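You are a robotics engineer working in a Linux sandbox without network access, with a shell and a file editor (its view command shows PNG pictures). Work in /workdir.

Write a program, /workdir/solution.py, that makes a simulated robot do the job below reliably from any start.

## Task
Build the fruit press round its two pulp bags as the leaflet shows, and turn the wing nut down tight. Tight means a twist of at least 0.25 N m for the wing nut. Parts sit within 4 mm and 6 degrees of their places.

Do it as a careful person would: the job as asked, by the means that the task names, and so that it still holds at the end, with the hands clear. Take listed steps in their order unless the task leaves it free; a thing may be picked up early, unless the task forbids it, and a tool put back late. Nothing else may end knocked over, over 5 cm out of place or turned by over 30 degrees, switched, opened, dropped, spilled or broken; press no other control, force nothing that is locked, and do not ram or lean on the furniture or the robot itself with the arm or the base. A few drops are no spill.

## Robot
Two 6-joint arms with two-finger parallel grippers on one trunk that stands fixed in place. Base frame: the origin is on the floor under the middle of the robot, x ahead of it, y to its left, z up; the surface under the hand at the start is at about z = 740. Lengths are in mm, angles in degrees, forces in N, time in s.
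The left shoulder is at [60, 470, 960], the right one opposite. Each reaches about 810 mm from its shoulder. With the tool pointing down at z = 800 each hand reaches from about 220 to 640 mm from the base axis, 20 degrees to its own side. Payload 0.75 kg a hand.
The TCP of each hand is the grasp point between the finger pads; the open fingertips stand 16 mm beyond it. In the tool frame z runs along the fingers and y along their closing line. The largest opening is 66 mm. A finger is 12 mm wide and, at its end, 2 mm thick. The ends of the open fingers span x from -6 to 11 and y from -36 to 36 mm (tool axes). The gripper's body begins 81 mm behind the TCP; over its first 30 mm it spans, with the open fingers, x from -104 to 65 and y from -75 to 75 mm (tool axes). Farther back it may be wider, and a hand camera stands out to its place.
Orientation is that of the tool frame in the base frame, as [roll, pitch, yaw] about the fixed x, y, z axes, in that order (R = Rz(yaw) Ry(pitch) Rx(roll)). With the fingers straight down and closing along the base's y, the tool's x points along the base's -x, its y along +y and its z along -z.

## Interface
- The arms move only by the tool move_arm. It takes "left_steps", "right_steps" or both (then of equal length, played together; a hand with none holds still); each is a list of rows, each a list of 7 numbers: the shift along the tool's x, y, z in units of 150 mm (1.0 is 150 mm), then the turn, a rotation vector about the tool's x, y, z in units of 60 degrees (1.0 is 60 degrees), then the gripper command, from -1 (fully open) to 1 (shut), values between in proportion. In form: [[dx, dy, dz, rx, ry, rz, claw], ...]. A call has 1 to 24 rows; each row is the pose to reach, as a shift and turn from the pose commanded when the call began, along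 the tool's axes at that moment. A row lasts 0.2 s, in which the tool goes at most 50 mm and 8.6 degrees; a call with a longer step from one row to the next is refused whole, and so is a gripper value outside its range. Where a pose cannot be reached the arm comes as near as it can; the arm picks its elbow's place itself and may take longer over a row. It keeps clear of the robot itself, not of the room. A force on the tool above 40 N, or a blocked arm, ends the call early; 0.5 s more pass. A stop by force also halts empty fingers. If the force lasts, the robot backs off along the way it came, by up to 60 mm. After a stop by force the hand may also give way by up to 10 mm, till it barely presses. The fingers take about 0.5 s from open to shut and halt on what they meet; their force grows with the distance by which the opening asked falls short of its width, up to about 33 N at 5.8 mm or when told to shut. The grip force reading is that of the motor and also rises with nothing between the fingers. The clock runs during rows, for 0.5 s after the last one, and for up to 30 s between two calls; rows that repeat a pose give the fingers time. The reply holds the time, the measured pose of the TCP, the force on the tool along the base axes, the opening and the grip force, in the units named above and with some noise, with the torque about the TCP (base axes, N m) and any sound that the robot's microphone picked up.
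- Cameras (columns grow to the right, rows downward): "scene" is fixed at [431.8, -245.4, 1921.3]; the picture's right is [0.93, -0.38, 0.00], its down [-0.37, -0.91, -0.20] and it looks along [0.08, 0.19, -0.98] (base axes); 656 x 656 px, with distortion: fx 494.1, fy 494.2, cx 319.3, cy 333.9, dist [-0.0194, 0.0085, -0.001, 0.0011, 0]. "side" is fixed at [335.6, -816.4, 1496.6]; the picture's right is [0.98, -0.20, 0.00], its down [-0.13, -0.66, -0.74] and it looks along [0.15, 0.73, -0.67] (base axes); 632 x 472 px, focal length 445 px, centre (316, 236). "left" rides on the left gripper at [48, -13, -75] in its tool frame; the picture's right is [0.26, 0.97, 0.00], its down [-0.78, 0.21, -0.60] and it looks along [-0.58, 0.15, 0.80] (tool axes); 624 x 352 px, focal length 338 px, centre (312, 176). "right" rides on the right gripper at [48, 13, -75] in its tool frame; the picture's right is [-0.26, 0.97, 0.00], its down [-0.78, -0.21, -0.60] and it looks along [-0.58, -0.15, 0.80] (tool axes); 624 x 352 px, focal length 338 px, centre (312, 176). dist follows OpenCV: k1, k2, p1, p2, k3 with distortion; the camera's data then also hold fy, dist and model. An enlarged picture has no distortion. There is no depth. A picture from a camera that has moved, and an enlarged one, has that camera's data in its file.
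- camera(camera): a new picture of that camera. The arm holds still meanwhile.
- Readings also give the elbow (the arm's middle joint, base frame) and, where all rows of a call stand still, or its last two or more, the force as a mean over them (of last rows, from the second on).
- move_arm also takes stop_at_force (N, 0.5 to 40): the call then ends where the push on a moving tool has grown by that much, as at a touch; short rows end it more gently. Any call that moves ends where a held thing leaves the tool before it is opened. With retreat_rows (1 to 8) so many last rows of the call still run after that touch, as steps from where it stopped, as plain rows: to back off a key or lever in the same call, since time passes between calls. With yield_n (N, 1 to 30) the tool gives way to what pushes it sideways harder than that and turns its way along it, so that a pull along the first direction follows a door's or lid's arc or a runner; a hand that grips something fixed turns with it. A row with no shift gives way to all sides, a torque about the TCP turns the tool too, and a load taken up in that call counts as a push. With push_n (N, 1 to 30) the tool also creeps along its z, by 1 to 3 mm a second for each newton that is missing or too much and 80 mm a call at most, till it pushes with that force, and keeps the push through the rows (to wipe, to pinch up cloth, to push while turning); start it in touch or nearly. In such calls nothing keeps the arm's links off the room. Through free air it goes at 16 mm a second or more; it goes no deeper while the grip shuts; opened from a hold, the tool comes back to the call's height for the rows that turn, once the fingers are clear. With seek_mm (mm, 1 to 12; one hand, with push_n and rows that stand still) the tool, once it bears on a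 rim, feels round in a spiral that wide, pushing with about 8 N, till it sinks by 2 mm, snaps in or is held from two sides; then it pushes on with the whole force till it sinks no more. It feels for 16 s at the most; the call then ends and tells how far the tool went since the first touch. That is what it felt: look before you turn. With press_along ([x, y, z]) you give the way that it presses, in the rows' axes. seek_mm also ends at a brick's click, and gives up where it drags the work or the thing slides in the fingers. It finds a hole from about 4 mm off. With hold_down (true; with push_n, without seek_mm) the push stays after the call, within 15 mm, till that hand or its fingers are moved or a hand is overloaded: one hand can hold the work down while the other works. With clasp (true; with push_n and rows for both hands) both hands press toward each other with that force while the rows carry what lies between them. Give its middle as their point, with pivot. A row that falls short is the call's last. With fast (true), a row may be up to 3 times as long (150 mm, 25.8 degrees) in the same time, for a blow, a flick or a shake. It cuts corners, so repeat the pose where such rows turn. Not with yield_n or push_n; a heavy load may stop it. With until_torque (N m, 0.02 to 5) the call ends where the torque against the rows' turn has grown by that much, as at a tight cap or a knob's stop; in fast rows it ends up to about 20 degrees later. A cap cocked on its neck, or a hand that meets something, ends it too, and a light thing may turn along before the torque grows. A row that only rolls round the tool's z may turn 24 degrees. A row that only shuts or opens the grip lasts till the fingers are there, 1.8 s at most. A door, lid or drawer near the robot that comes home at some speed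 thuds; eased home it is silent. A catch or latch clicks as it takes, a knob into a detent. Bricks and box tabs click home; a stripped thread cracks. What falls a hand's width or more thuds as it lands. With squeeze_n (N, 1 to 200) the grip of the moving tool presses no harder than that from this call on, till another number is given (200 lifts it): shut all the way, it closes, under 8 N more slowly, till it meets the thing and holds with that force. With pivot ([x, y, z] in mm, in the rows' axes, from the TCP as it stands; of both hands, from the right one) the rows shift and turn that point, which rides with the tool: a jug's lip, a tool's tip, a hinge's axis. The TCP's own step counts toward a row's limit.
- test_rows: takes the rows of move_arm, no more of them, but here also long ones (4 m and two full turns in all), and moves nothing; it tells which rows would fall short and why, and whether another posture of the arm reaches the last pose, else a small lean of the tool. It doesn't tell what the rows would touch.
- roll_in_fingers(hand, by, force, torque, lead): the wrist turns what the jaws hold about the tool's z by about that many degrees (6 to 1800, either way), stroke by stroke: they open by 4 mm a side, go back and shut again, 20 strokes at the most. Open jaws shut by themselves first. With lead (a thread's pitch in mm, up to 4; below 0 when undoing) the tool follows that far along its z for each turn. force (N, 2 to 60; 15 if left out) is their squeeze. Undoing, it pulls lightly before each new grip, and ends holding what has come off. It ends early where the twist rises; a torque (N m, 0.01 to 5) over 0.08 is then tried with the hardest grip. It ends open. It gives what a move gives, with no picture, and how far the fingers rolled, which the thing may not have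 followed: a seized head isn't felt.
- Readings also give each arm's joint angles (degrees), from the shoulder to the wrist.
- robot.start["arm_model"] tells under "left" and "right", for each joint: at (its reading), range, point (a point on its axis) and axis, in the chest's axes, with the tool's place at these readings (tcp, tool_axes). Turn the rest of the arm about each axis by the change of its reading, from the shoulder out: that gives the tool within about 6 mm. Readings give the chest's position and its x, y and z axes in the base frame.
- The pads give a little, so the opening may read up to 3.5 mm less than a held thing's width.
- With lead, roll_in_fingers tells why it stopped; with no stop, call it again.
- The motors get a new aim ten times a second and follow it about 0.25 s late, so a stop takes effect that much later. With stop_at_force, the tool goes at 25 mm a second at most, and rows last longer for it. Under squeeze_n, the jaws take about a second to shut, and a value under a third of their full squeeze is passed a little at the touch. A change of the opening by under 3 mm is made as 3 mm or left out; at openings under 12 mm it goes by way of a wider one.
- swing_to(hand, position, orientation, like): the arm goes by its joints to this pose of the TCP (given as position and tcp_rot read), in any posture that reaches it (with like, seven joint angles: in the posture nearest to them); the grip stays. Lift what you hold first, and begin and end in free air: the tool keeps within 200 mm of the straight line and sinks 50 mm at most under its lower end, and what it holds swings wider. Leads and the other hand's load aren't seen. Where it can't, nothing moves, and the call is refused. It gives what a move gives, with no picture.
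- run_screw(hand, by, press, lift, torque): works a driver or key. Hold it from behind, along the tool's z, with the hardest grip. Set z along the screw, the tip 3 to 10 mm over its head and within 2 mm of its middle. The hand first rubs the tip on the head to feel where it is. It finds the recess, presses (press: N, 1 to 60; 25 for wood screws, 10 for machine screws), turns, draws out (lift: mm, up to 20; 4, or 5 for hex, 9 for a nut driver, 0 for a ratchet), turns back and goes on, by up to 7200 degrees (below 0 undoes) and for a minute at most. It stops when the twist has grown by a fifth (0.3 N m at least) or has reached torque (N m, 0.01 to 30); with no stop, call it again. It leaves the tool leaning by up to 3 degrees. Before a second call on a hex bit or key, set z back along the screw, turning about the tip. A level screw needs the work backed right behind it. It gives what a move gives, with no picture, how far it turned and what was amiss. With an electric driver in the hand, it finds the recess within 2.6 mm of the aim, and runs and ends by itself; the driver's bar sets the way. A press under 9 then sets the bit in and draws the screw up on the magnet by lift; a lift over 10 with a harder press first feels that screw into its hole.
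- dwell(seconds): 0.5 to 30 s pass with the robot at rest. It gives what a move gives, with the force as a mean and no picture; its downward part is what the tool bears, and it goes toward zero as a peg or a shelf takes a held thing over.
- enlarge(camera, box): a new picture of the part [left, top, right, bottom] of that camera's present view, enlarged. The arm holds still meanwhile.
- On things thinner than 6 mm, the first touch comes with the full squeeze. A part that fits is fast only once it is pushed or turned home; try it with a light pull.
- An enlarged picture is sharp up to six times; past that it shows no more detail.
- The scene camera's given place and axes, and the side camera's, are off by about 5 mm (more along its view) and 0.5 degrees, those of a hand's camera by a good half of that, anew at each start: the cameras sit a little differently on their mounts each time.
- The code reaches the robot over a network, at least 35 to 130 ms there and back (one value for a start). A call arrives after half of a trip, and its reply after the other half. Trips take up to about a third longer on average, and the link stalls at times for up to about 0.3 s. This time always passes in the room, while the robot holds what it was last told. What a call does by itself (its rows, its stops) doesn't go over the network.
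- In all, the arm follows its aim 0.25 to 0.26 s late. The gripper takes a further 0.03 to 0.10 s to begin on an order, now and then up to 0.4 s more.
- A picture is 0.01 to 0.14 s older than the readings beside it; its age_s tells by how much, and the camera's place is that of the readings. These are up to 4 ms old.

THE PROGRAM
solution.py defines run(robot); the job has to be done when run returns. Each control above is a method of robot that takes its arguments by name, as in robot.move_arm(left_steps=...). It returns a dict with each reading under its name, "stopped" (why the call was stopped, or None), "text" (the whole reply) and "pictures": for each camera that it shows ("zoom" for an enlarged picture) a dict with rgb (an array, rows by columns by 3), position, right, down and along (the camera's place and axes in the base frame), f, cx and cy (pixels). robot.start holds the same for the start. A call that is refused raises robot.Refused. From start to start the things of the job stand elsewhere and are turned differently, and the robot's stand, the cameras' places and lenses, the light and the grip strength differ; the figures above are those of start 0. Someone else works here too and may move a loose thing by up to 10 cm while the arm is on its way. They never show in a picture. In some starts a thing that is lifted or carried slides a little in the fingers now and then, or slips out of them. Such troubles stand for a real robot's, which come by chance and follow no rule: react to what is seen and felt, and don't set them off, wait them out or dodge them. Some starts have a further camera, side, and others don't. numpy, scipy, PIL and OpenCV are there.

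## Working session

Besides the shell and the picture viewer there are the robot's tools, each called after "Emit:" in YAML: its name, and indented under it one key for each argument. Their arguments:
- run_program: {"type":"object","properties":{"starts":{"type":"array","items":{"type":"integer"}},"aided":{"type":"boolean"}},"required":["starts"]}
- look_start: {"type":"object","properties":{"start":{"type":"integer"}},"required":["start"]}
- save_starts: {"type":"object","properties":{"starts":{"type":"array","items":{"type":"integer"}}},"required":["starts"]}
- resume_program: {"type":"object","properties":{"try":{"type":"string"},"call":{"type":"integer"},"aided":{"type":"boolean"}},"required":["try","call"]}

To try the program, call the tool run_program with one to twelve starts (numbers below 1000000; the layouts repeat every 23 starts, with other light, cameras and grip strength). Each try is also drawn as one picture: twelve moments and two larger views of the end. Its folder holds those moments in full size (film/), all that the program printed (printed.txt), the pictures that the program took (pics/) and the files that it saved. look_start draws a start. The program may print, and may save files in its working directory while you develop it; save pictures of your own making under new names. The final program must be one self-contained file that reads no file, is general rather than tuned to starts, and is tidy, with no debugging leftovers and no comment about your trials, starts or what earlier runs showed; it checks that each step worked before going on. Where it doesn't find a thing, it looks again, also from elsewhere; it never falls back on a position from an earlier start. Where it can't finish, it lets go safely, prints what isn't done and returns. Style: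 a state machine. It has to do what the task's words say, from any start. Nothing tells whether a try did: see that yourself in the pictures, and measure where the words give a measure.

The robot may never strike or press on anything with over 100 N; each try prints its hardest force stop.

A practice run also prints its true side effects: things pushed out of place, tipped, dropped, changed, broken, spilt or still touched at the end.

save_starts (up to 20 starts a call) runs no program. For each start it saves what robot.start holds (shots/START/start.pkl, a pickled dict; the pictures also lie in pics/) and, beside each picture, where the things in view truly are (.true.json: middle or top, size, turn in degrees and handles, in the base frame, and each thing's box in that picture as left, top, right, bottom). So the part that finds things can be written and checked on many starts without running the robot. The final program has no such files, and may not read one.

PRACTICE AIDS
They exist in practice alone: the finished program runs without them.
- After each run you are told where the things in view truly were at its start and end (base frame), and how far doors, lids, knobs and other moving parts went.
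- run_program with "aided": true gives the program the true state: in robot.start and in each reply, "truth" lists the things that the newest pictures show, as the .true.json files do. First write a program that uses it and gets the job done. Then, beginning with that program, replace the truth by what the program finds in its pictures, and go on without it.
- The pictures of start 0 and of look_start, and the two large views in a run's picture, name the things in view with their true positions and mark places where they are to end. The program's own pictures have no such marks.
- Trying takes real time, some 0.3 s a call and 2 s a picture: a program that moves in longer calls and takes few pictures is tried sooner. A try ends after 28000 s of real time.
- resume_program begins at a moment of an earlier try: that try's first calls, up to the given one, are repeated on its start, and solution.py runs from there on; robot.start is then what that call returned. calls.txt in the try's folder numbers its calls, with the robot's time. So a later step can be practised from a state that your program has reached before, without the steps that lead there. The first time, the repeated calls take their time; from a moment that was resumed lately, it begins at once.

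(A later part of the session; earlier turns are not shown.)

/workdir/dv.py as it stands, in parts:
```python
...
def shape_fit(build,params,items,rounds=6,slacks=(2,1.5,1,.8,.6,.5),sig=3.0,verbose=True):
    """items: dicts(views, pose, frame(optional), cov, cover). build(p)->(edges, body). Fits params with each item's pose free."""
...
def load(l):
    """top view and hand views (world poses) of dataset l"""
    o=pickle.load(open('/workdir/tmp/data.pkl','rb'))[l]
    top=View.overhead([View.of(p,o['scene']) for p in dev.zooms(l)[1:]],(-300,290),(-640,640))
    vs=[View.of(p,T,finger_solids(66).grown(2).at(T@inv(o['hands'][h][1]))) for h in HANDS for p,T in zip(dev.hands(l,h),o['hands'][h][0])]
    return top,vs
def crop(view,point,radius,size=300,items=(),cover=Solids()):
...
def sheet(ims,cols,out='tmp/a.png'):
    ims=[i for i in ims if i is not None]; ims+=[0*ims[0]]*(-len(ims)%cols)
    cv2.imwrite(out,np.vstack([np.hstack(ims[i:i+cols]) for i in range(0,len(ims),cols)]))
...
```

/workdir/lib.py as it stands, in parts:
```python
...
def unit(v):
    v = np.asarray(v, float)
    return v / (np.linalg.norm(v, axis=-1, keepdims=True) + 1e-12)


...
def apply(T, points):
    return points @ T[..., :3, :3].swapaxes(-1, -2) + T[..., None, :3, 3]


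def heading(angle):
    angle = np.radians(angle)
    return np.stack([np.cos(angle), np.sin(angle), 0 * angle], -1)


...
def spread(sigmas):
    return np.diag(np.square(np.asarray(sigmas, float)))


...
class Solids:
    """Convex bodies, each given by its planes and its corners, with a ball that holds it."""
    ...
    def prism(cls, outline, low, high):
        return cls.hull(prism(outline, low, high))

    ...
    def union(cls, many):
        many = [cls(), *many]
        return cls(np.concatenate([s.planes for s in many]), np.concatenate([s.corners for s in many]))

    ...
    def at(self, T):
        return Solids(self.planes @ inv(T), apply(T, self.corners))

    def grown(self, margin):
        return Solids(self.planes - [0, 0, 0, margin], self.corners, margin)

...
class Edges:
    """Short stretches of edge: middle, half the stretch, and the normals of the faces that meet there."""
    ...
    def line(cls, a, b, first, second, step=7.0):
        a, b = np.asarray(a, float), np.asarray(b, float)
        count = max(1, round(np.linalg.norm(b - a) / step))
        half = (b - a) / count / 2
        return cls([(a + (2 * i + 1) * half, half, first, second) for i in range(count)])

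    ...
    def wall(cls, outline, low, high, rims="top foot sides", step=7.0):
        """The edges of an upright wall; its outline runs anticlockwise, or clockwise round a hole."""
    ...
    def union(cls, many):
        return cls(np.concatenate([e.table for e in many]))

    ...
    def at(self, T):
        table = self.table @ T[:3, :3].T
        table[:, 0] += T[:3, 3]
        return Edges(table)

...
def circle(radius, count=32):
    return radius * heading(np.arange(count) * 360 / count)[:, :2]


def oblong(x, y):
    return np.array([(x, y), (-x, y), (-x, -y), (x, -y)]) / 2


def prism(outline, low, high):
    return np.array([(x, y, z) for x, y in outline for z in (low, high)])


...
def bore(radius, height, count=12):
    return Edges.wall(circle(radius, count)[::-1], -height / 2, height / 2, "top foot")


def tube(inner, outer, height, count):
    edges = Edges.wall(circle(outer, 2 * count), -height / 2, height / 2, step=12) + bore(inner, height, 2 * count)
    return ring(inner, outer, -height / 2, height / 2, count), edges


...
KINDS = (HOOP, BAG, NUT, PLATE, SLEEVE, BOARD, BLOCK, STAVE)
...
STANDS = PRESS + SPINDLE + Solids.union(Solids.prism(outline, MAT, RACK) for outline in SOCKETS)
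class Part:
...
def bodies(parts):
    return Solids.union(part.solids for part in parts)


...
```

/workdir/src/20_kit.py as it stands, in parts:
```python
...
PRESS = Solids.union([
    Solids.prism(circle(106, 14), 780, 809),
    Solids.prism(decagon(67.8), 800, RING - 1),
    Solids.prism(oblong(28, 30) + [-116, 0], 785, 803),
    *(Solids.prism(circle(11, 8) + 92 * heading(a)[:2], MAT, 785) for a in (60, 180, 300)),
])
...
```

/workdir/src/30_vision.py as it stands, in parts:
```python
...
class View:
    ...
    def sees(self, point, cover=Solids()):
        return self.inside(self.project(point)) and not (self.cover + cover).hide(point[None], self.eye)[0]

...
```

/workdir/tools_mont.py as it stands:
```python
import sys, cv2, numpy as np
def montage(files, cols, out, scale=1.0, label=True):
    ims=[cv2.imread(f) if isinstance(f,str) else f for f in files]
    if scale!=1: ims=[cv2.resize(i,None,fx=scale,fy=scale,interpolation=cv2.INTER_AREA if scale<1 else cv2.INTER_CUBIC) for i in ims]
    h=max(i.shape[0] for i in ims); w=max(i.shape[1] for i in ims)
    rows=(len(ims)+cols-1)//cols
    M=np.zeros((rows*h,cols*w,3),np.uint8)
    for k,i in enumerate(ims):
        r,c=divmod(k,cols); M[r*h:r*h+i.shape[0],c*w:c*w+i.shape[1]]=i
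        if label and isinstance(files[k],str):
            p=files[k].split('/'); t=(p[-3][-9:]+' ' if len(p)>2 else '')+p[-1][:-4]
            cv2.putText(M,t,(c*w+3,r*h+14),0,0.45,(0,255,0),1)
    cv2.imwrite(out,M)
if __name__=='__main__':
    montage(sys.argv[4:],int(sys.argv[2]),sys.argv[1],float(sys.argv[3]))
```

```bash
cd /workdir && cat > tmp/t20.py <<'E'
from dv import *
import sys
K={k.name:k for k in KINDS}
L=[1,3,4,7,8,10,12,14,15,17,21]; D={l:load(l) for l in L}
def items(name,qmin):
    out=[]
    for l in L:
        top,vs=D[l]; P=[Part(K[n],T,q) for n,T,q in pickle.load(open(f'tmp/parts{l}.pkl','rb'))]
        for p in P:
            if p.kind.name==name and p.quality>qmin:
                v=[v for v in [top]+vs if v.sees(p.middle,PRESS)]
                if len(v)>=3: out.append(dict(views=v,pose=p.pose,cov=spread([3,3,3,4,4,4]),cover=STANDS+bodies(o for o in P if o is not p),l=l))
    return out
def wrap(f): 
    def g(p):
        pieces,e=f(p); s=Solids.union(map(Solids.hull,pieces)); return e,s
    return g
def seg(p): 
    e=np.degrees(np.arccos(p['cut']/p['r'])); return p['r']*heading(np.linspace(-e,e,14))[:,:2]-[(p['r']+p['cut'])/2,0]
def pl(o,h): return [prism(o,-h/2,h/2)],Edges.wall(o,-h/2,h/2)
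def nut(p):
    wing=np.array([(x,s*y,z) for x,y,*zs in ((14,p['ry'],p['rz0'],p['rz1']),(p['tx'],p['ty'],p['tz0'],p['tz1'])) for z in zs for s in (1,-1)],float)
    E=[Edges.wall(circle(p['r'],20),-p['h']/2,p['h']/2),bore(p['hole'],p['h'],10)]
    for w in (wing,wing*[-1,-1,1]):
        c=w.mean(0)
        def N(*i):
            n=unit(np.cross(w[i[1]]-w[i[0]],w[i[2]]-w[i[0]])); return n*np.sign(n@(w[i[0]]-c))
        bot,topn,sp,sm,tip=N(0,1,4),N(2,3,6),N(0,2,4),N(1,3,5),N(4,5,6)
        for a,b,n1,n2 in ((0,4,bot,sp),(1,5,bot,sm),(2,6,topn,sp),(3,7,topn,sm),(4,5,bot,tip),(6,7,topn,tip),(4,6,sp,tip),(5,7,sm,tip)): E.append(Edges.line(w[a],w[b],n1,n2))
    return [prism(circle(p['r'],14),-p['h']/2,p['h']/2),wing,wing*[-1,-1,1]],Edges.union(E)
jobs=dict(bag=(lambda p:pl(seg(p),p['h']),dict(r=50.9,cut=11.9,h=86),.45),board=(lambda p:pl(seg(p),p['h']),dict(r=51.7,cut=8.5,h=22),.6),
 block=(lambda p:pl(oblong(p['x'],p['y']),p['h']),dict(x=22,y=80,h=24),.6),stave=(lambda p:pl(oblong(p['x'],p['y']),p['h']),dict(x=10,y=30,h=120),.68),
 plate=(lambda p:(pl(oblong(p['x'],p['y']),p['h'])[0],pl(oblong(p['x'],p['y']),p['h'])[1]+bore(p['r'],p['h'])),dict(x=72,y=34,h=12,r=8.5),.6),
 hoop=(lambda p:tube(p['ri'],p['ro'],p['h'],20),dict(ri=55.5,ro=72,h=19),.55),sleeve=(lambda p:tube(p['ri'],p['ro'],p['h'],8),dict(ri=7.6,ro=9.4,h=80),.55),
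 nut=(nut,dict(r=16.5,h=30,hole=7.5,ry=6.8,rz0=-8,rz1=14,tx=46,ty=5,tz0=9,tz1=26),.55))
for name in sys.argv[1:]:
    f,p,q=jobs[name]; I=items(name,q); print(name,len(I)); p=shape_fit(wrap(f),p,I,8,(2.5,2,1.5,1.2,1,.8,.7,.6))
    e,s=wrap(f)(p); print('  lowest',np.array([apply(m['pose'],s.corners.reshape(-1,3))[:,2].min() for m in I[:14]]).round(1))
    ims=[]
    for m in I[:7]: ims+=[i for i in (crop(v,m['pose'][:3,3],dict(hoop=85,nut=55).get(name,70),300,[(e.at(m['pose']),(0,255,0),s.at(m['pose']).grown(-1))]) for v in m['views'][1:4]) if i is not None]
    sheet(ims[:18],6,f'tmp/s_{name}.png')
E
(./py tmp/t20.py bag board block stave > tmp/o1.txt & ./py tmp/t20.py nut plate hoop sleeve > tmp/o2.txt; wait); cat tmp/o1.txt tmp/o2.txt
```

```text
bag 14
q 0.767 r=49.56 cut=11.13 h=84.61(0.18)
q 0.719 r=49.04 cut=10.70 h=80.41(0.18)
  lowest [755.9 743.3 755.  755.7 741.9 740.  755.6 755.4 755.6 756.5 754.7 753.7 756.  755.1]
board 21
q 0.815 r=51.43 cut=9.04 h=21.48
q 0.756 r=51.29 cut=8.87 h=20.93
  lowest [753.5 753.1 753.6 753.2 753.6 752.8 754.4 752.6 753.  752.9 753.  753.  753.4 753.4]
block 19
q 0.849 x=21.23 y=79.37 h=23.25(0.15)
q 0.803 x=21.15 y=79.29 h=23.19(0.15)
  lowest [752.5 742.  753.1 741.7 752.4 753.3 752.5 753.  753.1 753.3 752.6 752.9 752.9 752.6]
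stave 25
q 0.874 x=9.15 y=29.00 h=119.05
q 0.836 x=8.94 y=28.89 h=118.86
  lowest [752.2 741.6 751.1 740.2 750.1 751.9 752.3 752.5 751.8 753.4 752.6 752.  752.6 752.6]
nut 10
q 0.887 r=16.78 h=26.88(0.29) hole=7.47 ry=7.10 rz0=-7.67(0.43) rz1=13.06(0.28) tx=44.99 ty=4.88 tz0=7.90(0.38) tz1=23.47(0.28)
q 0.845 r=17.02 h=25.95(0.23) hole=7.47 ry=7.23 rz0=-7.34(0.40) rz1=12.57(0.25) tx=44.97 ty=4.90 tz0=7.32(0.35) tz1=22.99(0.25)
  lowest [753.  753.2 753.  752.4 752.5 753.1 752.8 752.9 753.1 753.3]
plate 11
q 0.911 x=71.77 y=33.80 h=11.29(0.18) r=8.54
q 0.838 x=71.76 y=33.77 h=11.23(0.18) r=8.56
  lowest [754.3 753.8 752.6 754.  752.6 741.1 753.2 753.2 752.9 753.7 753.6]
hoop 10
q 0.853 ri=55.50 ro=71.65 h=18.55
q 0.703 ri=55.96 ro=71.47 h=18.97(0.16)
  lowest [752.1 751.4 752.2 752.5 751.6 751.7 752.5 751.6 752.6 752.2]
sleeve 10
q 0.851 ri=8.02 ro=9.25 h=81.12(0.24)
q 0.78 ri=8.05 ro=9.89 h=80.32(0.24)
  lowest [752.8 752.8 752.7 752.4 752.5 752.2 752.8 752.4 752.6 753.3]
```

```bash
cd /workdir; ls; cat build.sh py; wc -l src/*.py
```

```text
build.sh
dev.py
dv.py
exp1.py
exp2.py
exp3.py
exp4.py
exp5.py
exp6.py
exp_arm.py
exp_arm2.py
exp_ba.py
exp_ba2.py
exp_fit.py
kin.py
lib.py
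mock0.py
pics
py
runs
shots
solution.py
src
start0
tmp
tools_mont.py
#!/bin/bash
# usage: build.sh [extra dev files]; lib.py = the sources alone, solution.py = sources + extras
cd /workdir; cat src/*.py > lib.py; cat lib.py "$@" > solution.py
#!/bin/bash
export OMP_NUM_THREADS=1 OPENBLAS_NUM_THREADS=1 PYTHONPATH=$PYTHONPATH:/workdir
cd /workdir; cat src/*.py > lib.py.$$ && mv lib.py.$$ lib.py; exec python "$@"
  261 src/10_geometry.py
   41 src/20_kit.py
   72 src/25_parts.py
  330 src/30_vision.py
  139 src/35_finder.py
  196 src/40_arm_model.py
 1039 total
```

```bash
cd /workdir; cat src/00*.py src/10_geometry.py src/20_kit.py src/25_parts.py
```

```text
"""Builds the fruit press round its two pulp bags and turns the wing nut down tight.

Lengths are in mm and angles in degrees. The world frame has its z along the
spindle, its x away from the spout, and the heights of the robot's base frame.
A pose is a 4 x 4 matrix; most functions also take stacks of poses.
"""
import functools
import itertools

import cv2
import numpy as np
from scipy.spatial import ConvexHull
from scipy.spatial.transform import Rotation

X, Y, Z = np.eye(3)


class Trouble(Exception):
    """A step did not work out."""


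# ---------------------------------------------------------------- poses

def unit(v):
    v = np.asarray(v, float)
    return v / (np.linalg.norm(v, axis=-1, keepdims=True) + 1e-12)


def rot(v):
    """Rotation matrices for rotation vectors."""
    v = np.radians(np.asarray(v, float))
    angle = np.linalg.norm(v, axis=-1)[..., None, None]
    K = np.zeros(v.shape + (3,))
    K[..., 2, 1], K[..., 0, 2], K[..., 1, 0] = v[..., 0], v[..., 1], v[..., 2]
    K = K - K.swapaxes(-1, -2)
    return np.eye(3) + np.sinc(angle / np.pi) * K + np.sinc(angle / (2 * np.pi)) ** 2 / 2 * (K @ K)


def pose(R=np.eye(3), p=(0, 0, 0)):
    R, p = np.asarray(R, float), np.asarray(p, float)
    T = np.zeros(np.broadcast_shapes(R.shape[:-2], p.shape[:-1]) + (4, 4))
    T[..., :3, :3], T[..., :3, 3], T[..., 3, 3] = R, p, 1
    return T


def shift(p):
    return pose(p=p)


def turn(axis, angle):
    return pose(rot(np.multiply.outer(angle, axis)))


def inv(T):
    R = T[..., :3, :3].swapaxes(-1, -2)
    return pose(R, -(R @ T[..., :3, 3:])[..., 0])


def motion(d):
    """The pose for six numbers: a shift and a rotation vector."""
    d = np.asarray(d, float)
    return pose(rot(d[..., 3:]), d[..., :3])


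def twist(T):
    """The six numbers of a pose; the inverse of motion."""
    v = Rotation.from_matrix(T[..., :3, :3].reshape(-1, 3, 3)).as_rotvec(degrees=True)
    return np.concatenate([T[..., :3, 3], v.reshape(T.shape[:-2] + (3,))], -1)


def apply(T, points):
    return points @ T[..., :3, :3].swapaxes(-1, -2) + T[..., None, :3, 3]


def heading(angle):
    angle = np.radians(angle)
    return np.stack([np.cos(angle), np.sin(angle), 0 * angle], -1)


def angle_between(a, b):
    return np.degrees(np.arccos(np.clip((unit(a) * unit(b)).sum(-1), -1, 1)))


def between(A, B, parts):
    """Poses on the straight way from A to B."""
    return A @ motion(np.multiply.outer(parts, twist(inv(A) @ B)))


def spread(sigmas):
    return np.diag(np.square(np.asarray(sigmas, float)))


# ---------------------------------------------------------------- shapes

class Solids:
    """Convex bodies, each given by its planes and its corners, with a ball that holds it."""
    PLANES, CORNERS = 16, 28

    def __init__(self, planes=np.zeros((0, PLANES, 4)), corners=np.zeros((0, CORNERS, 3)), margin=0.0):
        self.planes, self.corners = planes, corners
        middle = (corners.min(1) + corners.max(1)) / 2
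        radius = np.linalg.norm(corners - middle[:, None], axis=2).max(1, initial=0)
        self.balls = np.c_[middle, radius + 2 * max(margin, 3)]

    @classmethod
    def hull(cls, points):
        planes = np.unique(ConvexHull(points).equations.round(4), axis=0)
        assert len(planes) <= cls.PLANES and len(points) <= cls.CORNERS
        return cls(np.resize(planes, (1, cls.PLANES, 4)), np.resize(points, (1, cls.CORNERS, 3)).astype(float))

    @classmethod
    def prism(cls, outline, low, high):
        return cls.hull(prism(outline, low, high))

    @classmethod
    def box(cls, xs, ys, zs):
        return cls.hull(list(itertools.product(xs, ys, zs)))

    @classmethod
    def union(cls, many):
        many = [cls(), *many]
        return cls(np.concatenate([s.planes for s in many]), np.concatenate([s.corners for s in many]))

    def __add__(self, other):
        return Solids.union([self, other])

    def at(self, T):
        return Solids(self.planes @ inv(T), apply(T, self.corners))

    def grown(self, margin):
        return Solids(self.planes - [0, 0, 0, margin], self.corners, margin)

    def distance(self, points, reach=60.0):
        """How far points lie outside of the bodies (below zero: inside), up to reach."""
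        flat = points.reshape(-1, 3)
        result = np.full(len(flat), reach, np.float32)
        gap = np.maximum(np.maximum(flat.min(0) - self.balls[:, :3], self.balls[:, :3] - flat.max(0)), 0)
        near = np.linalg.norm(gap, axis=1) < self.balls[:, 3] + reach
        columns = np.vstack([flat.T, np.ones(len(flat))]).astype(np.float32)
        for planes in self.planes[near].astype(np.float32):
            np.minimum(result, (planes @ columns).max(0), out=result)
        return result.reshape(points.shape[:-1])

    def hide(self, points, eye):
        """Which of the points cannot be seen from the eye."""
        rays = points - eye
        length = np.linalg.norm(rays, axis=1, keepdims=True)
        towards = self.balls[:, :3] - eye
        along = rays / length @ towards.T
        radius = self.balls[:, 3]
        ray, body = np.nonzero(((towards ** 2).sum(1) - along ** 2 < radius ** 2)
                               & (along > -radius) & (along < length + radius))
        planes = self.planes[body]
        start = planes[..., :3] @ eye + planes[..., 3]
        rate = (planes[..., :3] @ rays[ray][..., None])[..., 0] + 1e-9
        crossing = -start / rate
        enter = np.where(rate < 0, crossing, 0).max(1, initial=0)
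        leave = np.where(rate > 0, crossing, 1).min(1, initial=1)
        hidden = np.zeros(len(points), bool)
        hidden[ray[enter < leave]] = True
        return hidden


class Edges:
    """Short stretches of edge: middle, half the stretch, and the normals of the faces that meet there."""

    def __init__(self, table):
        self.table = np.reshape(table, (-1, 4, 3))
        self.points, self.halves, self.first, self.second = self.table.swapaxes(0, 1)
        self.sharp = (self.first * self.second).sum(1) < 0.9

    @classmethod
    def line(cls, a, b, first, second, step=7.0):
        a, b = np.asarray(a, float), np.asarray(b, float)
        count = max(1, round(np.linalg.norm(b - a) / step))
        half = (b - a) / count / 2
        return cls([(a + (2 * i + 1) * half, half, first, second) for i in range(count)])

    @classmethod
    def hull(cls, points, step=7.0):
        hull = ConvexHull(points)
        normals = hull.equations[:, :3]
        return cls.union([cls.line(*hull.points[np.delete(hull.simplices[i], k)], normals[i], normals[j], step)
                          for (i, k), j in np.ndenumerate(hull.neighbors)
                          if j > i and normals[i] @ normals[j] < 0.999])

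    @classmethod
    def wall(cls, outline, low, high, rims="top foot sides", step=7.0):
        """The edges of an upright wall; its outline runs anticlockwise, or clockwise round a hole."""
        corners = np.c_[outline, np.zeros(len(outline))]
        after = np.roll(corners, -1, 0)
        normals = unit(np.cross(after - corners, Z))
        lines = []
        for a, b, normal, before in zip(corners, after, normals, np.roll(normals, 1, 0)):
            if "top" in rims:
                lines.append(cls.line(a + high * Z, b + high * Z, Z, normal, step))
            if "foot" in rims:
                lines.append(cls.line(a + low * Z, b + low * Z, -Z, normal, step))
            if "sides" in rims:
                lines.append(cls.line(a + low * Z, a + high * Z, before, normal, step))
        return cls.union(lines)

    @classmethod
    def union(cls, many):
        return cls(np.concatenate([e.table for e in many]))

    def __add__(self, other):
        return Edges.union([self, other])

    def __getitem__(self, which):
        return Edges(self.table[which])

    def __len__(self):
        return len(self.table)

    def at(self, T):
        table = self.table @ T[:3, :3].T
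        table[:, 0] += T[:3, 3]
        return Edges(table)

    def facing(self, eye):
        """Which stretches show as a line from the eye, or from each of a stack of eyes."""
        a = eye @ self.first.T > (self.points * self.first).sum(1)
        b = eye @ self.second.T > (self.points * self.second).sum(1)
        return (a != b) | (a & self.sharp)


def circle(radius, count=32):
    return radius * heading(np.arange(count) * 360 / count)[:, :2]


def oblong(x, y):
    return np.array([(x, y), (-x, y), (-x, -y), (x, -y)]) / 2


def prism(outline, low, high):
    return np.array([(x, y, z) for x, y in outline for z in (low, high)])


def ring(inner, outer, low, high, count):
    """The convex pieces of a ring."""
    a, b = circle(inner, count), circle(outer, count)
    return [prism([a[i - 1], a[i], b[i], b[i - 1]], low, high) for i in range(count)]


def skin(pieces, count):
    """Points spread over the outside of some convex pieces, with their normals."""
    hulls = [ConvexHull(piece) for piece in pieces]
    corners = np.concatenate([hull.points[hull.simplices] for hull in hulls])
    normals = np.concatenate([hull.equations[:, :3] for hull in hulls])
    areas = np.linalg.norm(np.cross(corners[:, 1] - corners[:, 0], corners[:, 2] - corners[:, 0]), axis=1)
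    faces = np.searchsorted(np.cumsum(areas), (np.arange(count) + 0.5) / count * areas.sum())
    points = (np.random.default_rng(0).dirichlet(np.ones(3), count)[:, None] @ corners[faces])[:, 0]
    outside = Solids.union(map(Solids.hull, pieces)).distance(points + 0.5 * normals[faces]) > 0.2
    return points[outside], normals[faces][outside]


def segment(radius, cut, count=14):
    """The outline of a disc beyond a straight cut, about its own middle, with the round side toward x."""
    end = np.degrees(np.arccos(cut / radius))
    return radius * heading(np.linspace(-end, end, count))[:, :2] - [(radius + cut) / 2, 0]


# ---------------------------------------------------------------- the kit

TABLE, MAT, RACK = 740.0, 752.0, 776.0
RING, FLOOR, SLOT_FLOOR, SPINDLE_TOP = 819.0, 819.0, 795.0, 982.0
MAT_OUTLINE = oblong(330, 860) + [-50, 0]
SOCKETS = [oblong(39.4, 19.2) + [38.2 + x, 258.2 + y] for x in (-33, 33) for y in range(-92, 93, 46)]


def decagon(apothem):
    return circle(apothem / np.cos(np.radians(18)), 10)


PRESS = Solids.union([
    Solids.prism(circle(106, 14), 780, 809),
    Solids.prism(decagon(67.8), 800, RING - 1),
    Solids.prism(oblong(28, 30) + [-116, 0], 785, 803),
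    *(Solids.prism(circle(11, 8) + 92 * heading(a)[:2], MAT, 785) for a in (60, 180, 300)),
])
SPINDLE = Solids.prism(circle(7.2, 12), FLOOR, SPINDLE_TOP)
BENCH = Solids.union([
    Solids.box((-255, 600), (-590, 590), (TABLE - 40, TABLE)),
    Solids.prism(MAT_OUTLINE, TABLE - 10, MAT),
    *(Solids.prism(outline, MAT - 10, RACK) for outline in SOCKETS),
])
FIXTURES = PRESS + SPINDLE + BENCH

PRESS_EDGES = Edges.union([
    Edges.wall(decagon(67.8), 0, RING, "top"),
    Edges.wall(decagon(52.6), 0, RING - 1.3, "top"),
    Edges.wall(circle(104, 64), 0, 809, "top", 12),
    Edges.wall(circle(99, 64)[::-1], 0, 809, "top", 12),
    Edges.wall(circle(7, 24), FLOOR + 10, SPINDLE_TOP - 4, "sides", 10),
])
BENCH_EDGES = Edges.union([
    Edges.wall(MAT_OUTLINE, 0, MAT, "top", 16),
    *(Edges.wall(outline, 0, RACK, "top", 14) for outline in SOCKETS),
])
LANDMARKS = PRESS_EDGES + BENCH_EDGES
TABLE_EDGES = Edges.wall(oblong(900, 1180) + [195, 0], 0, TABLE, "top", 30)


# ---------------------------------------------------------------- the loose parts

class Kind:
    """A sort of part, in a frame about its middle whose z is up in the finished press.

    tint: ranges of redness and yellowness next to wood. rests: the directions (own frame) that may point up.
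    """

    def __init__(self, name, pieces, edges, count, tint, rests, twins):
        self.name, self.count, self.tint, self.twins = name, count, np.array(tint), np.array(twins)
        self.solids = Solids.union(map(Solids.hull, pieces))
        self.edges = edges[self.solids.distance(edges.points) > -1]
        self.points, self.normals = skin(pieces, 240)
        self.corners = np.unique(np.concatenate(pieces), axis=0)
        self.outline = np.vstack([self.corners, self.edges.points[::max(1, len(self.edges) // 44)]])
        self.rests = [self.resting(unit(up)) for up in rests]

    def resting(self, up):
        """The pose in which the part lies on the mat with that side up."""
        R = Rotation.align_vectors([Z], [up])[0].as_matrix()
        return pose(R, (MAT - (self.corners @ up).min()) * Z)

    def matches(self, view, points):
        """Which of the points show this kind's colour in a view."""
        tints = view.colours(points)[:, None, 1:] - view.wood
        return ((tints > self.tint[:, ::2]) & (tints < self.tint[:, 1::2])).all(2).any(1)


def spins(count, *flips):
    """The turns about z, and the half turns about other axes, that leave a shape as it is."""
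    return [turn(Z, 360 * i / count) @ flip for flip in (np.eye(4), *(turn(a, 180) for a in flips)) for i in range(count)]


def plain(outline, height):
    piece = prism(outline, -height / 2, height / 2)
    return [piece], Edges.hull(piece)


def bore(radius, height, count=12):
    return Edges.wall(circle(radius, count)[::-1], -height / 2, height / 2, "top foot")


def tube(inner, outer, height, count):
    edges = Edges.wall(circle(outer, 2 * count), -height / 2, height / 2, step=12) + bore(inner, height, 2 * count)
    return ring(inner, outer, -height / 2, height / 2, count), edges


def slab(length, width, height, hole):
    pieces, edges = plain(oblong(length, width), height)
    return pieces, edges + bore(hole, height)


def wing_nut(radius=16.5, height=30, hole=7.5, root=(14, 6.8, -8, 14), tip=(46, 5, 9, 26)):
    wing = np.array([(x, s * y, z) for x, y, *zs in (root, tip) for z in zs for s in (1, -1)])
    wings = [wing, wing * [-1, -1, 1]]
    edges = [Edges.wall(circle(radius, 20), -height / 2, height / 2), bore(hole, height, 10), *map(Edges.hull, wings)]
    return [prism(circle(radius, 14), -height / 2, height / 2), *wings], Edges.union(edges)


WOOD, MIRROR = [(-0.25, 0.25, -0.14, 1)], [(-1, 0.2, -1, 1)]
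RED, PULP, IRON = [(0.28, 2, -1, 1), (-0.2, 2, -1, -0.14)], [(-0.08, 0.7, -1, -0.14)], [(-1, 0.0, -1, -0.11)]
SLEEVE = Kind("sleeve", *tube(7.6, 9.4, 80, 8), 1, MIRROR, [Z, X], spins(12, X))
STAVE = Kind("stave", *plain(oblong(10, 30), 120), 10, WOOD, [X, Z, Y, (1, 0, 1.1), (0, 1, 1.2)], spins(2, X))
HOOP = Kind("hoop", *tube(55.5, 72, 19, 20), 1, RED, [Z], spins(20))
BAG = Kind("bag", *plain(segment(50.9, 11.9), 86), 2, PULP, [Z, X, -X], spins(1, X))
BOARD = Kind("board", *plain(segment(51.7, 8.5), 22), 2, WOOD, [Z], spins(1, X))
BLOCK = Kind("block", *plain(oblong(22, 80), 24), 2, WOOD, [Z, Y], spins(2, X))
PLATE = Kind("plate", *slab(72, 34, 12, 8.5), 1, IRON, [Z], spins(2, X))
NUT = Kind("nut", *wing_nut(), 1, RED, [Z, Y, -Z], spins(2))
KINDS = (HOOP, BAG, NUT, PLATE, SLEEVE, BOARD, BLOCK, STAVE)cat: 'src/00*.py': No such file or directory
```

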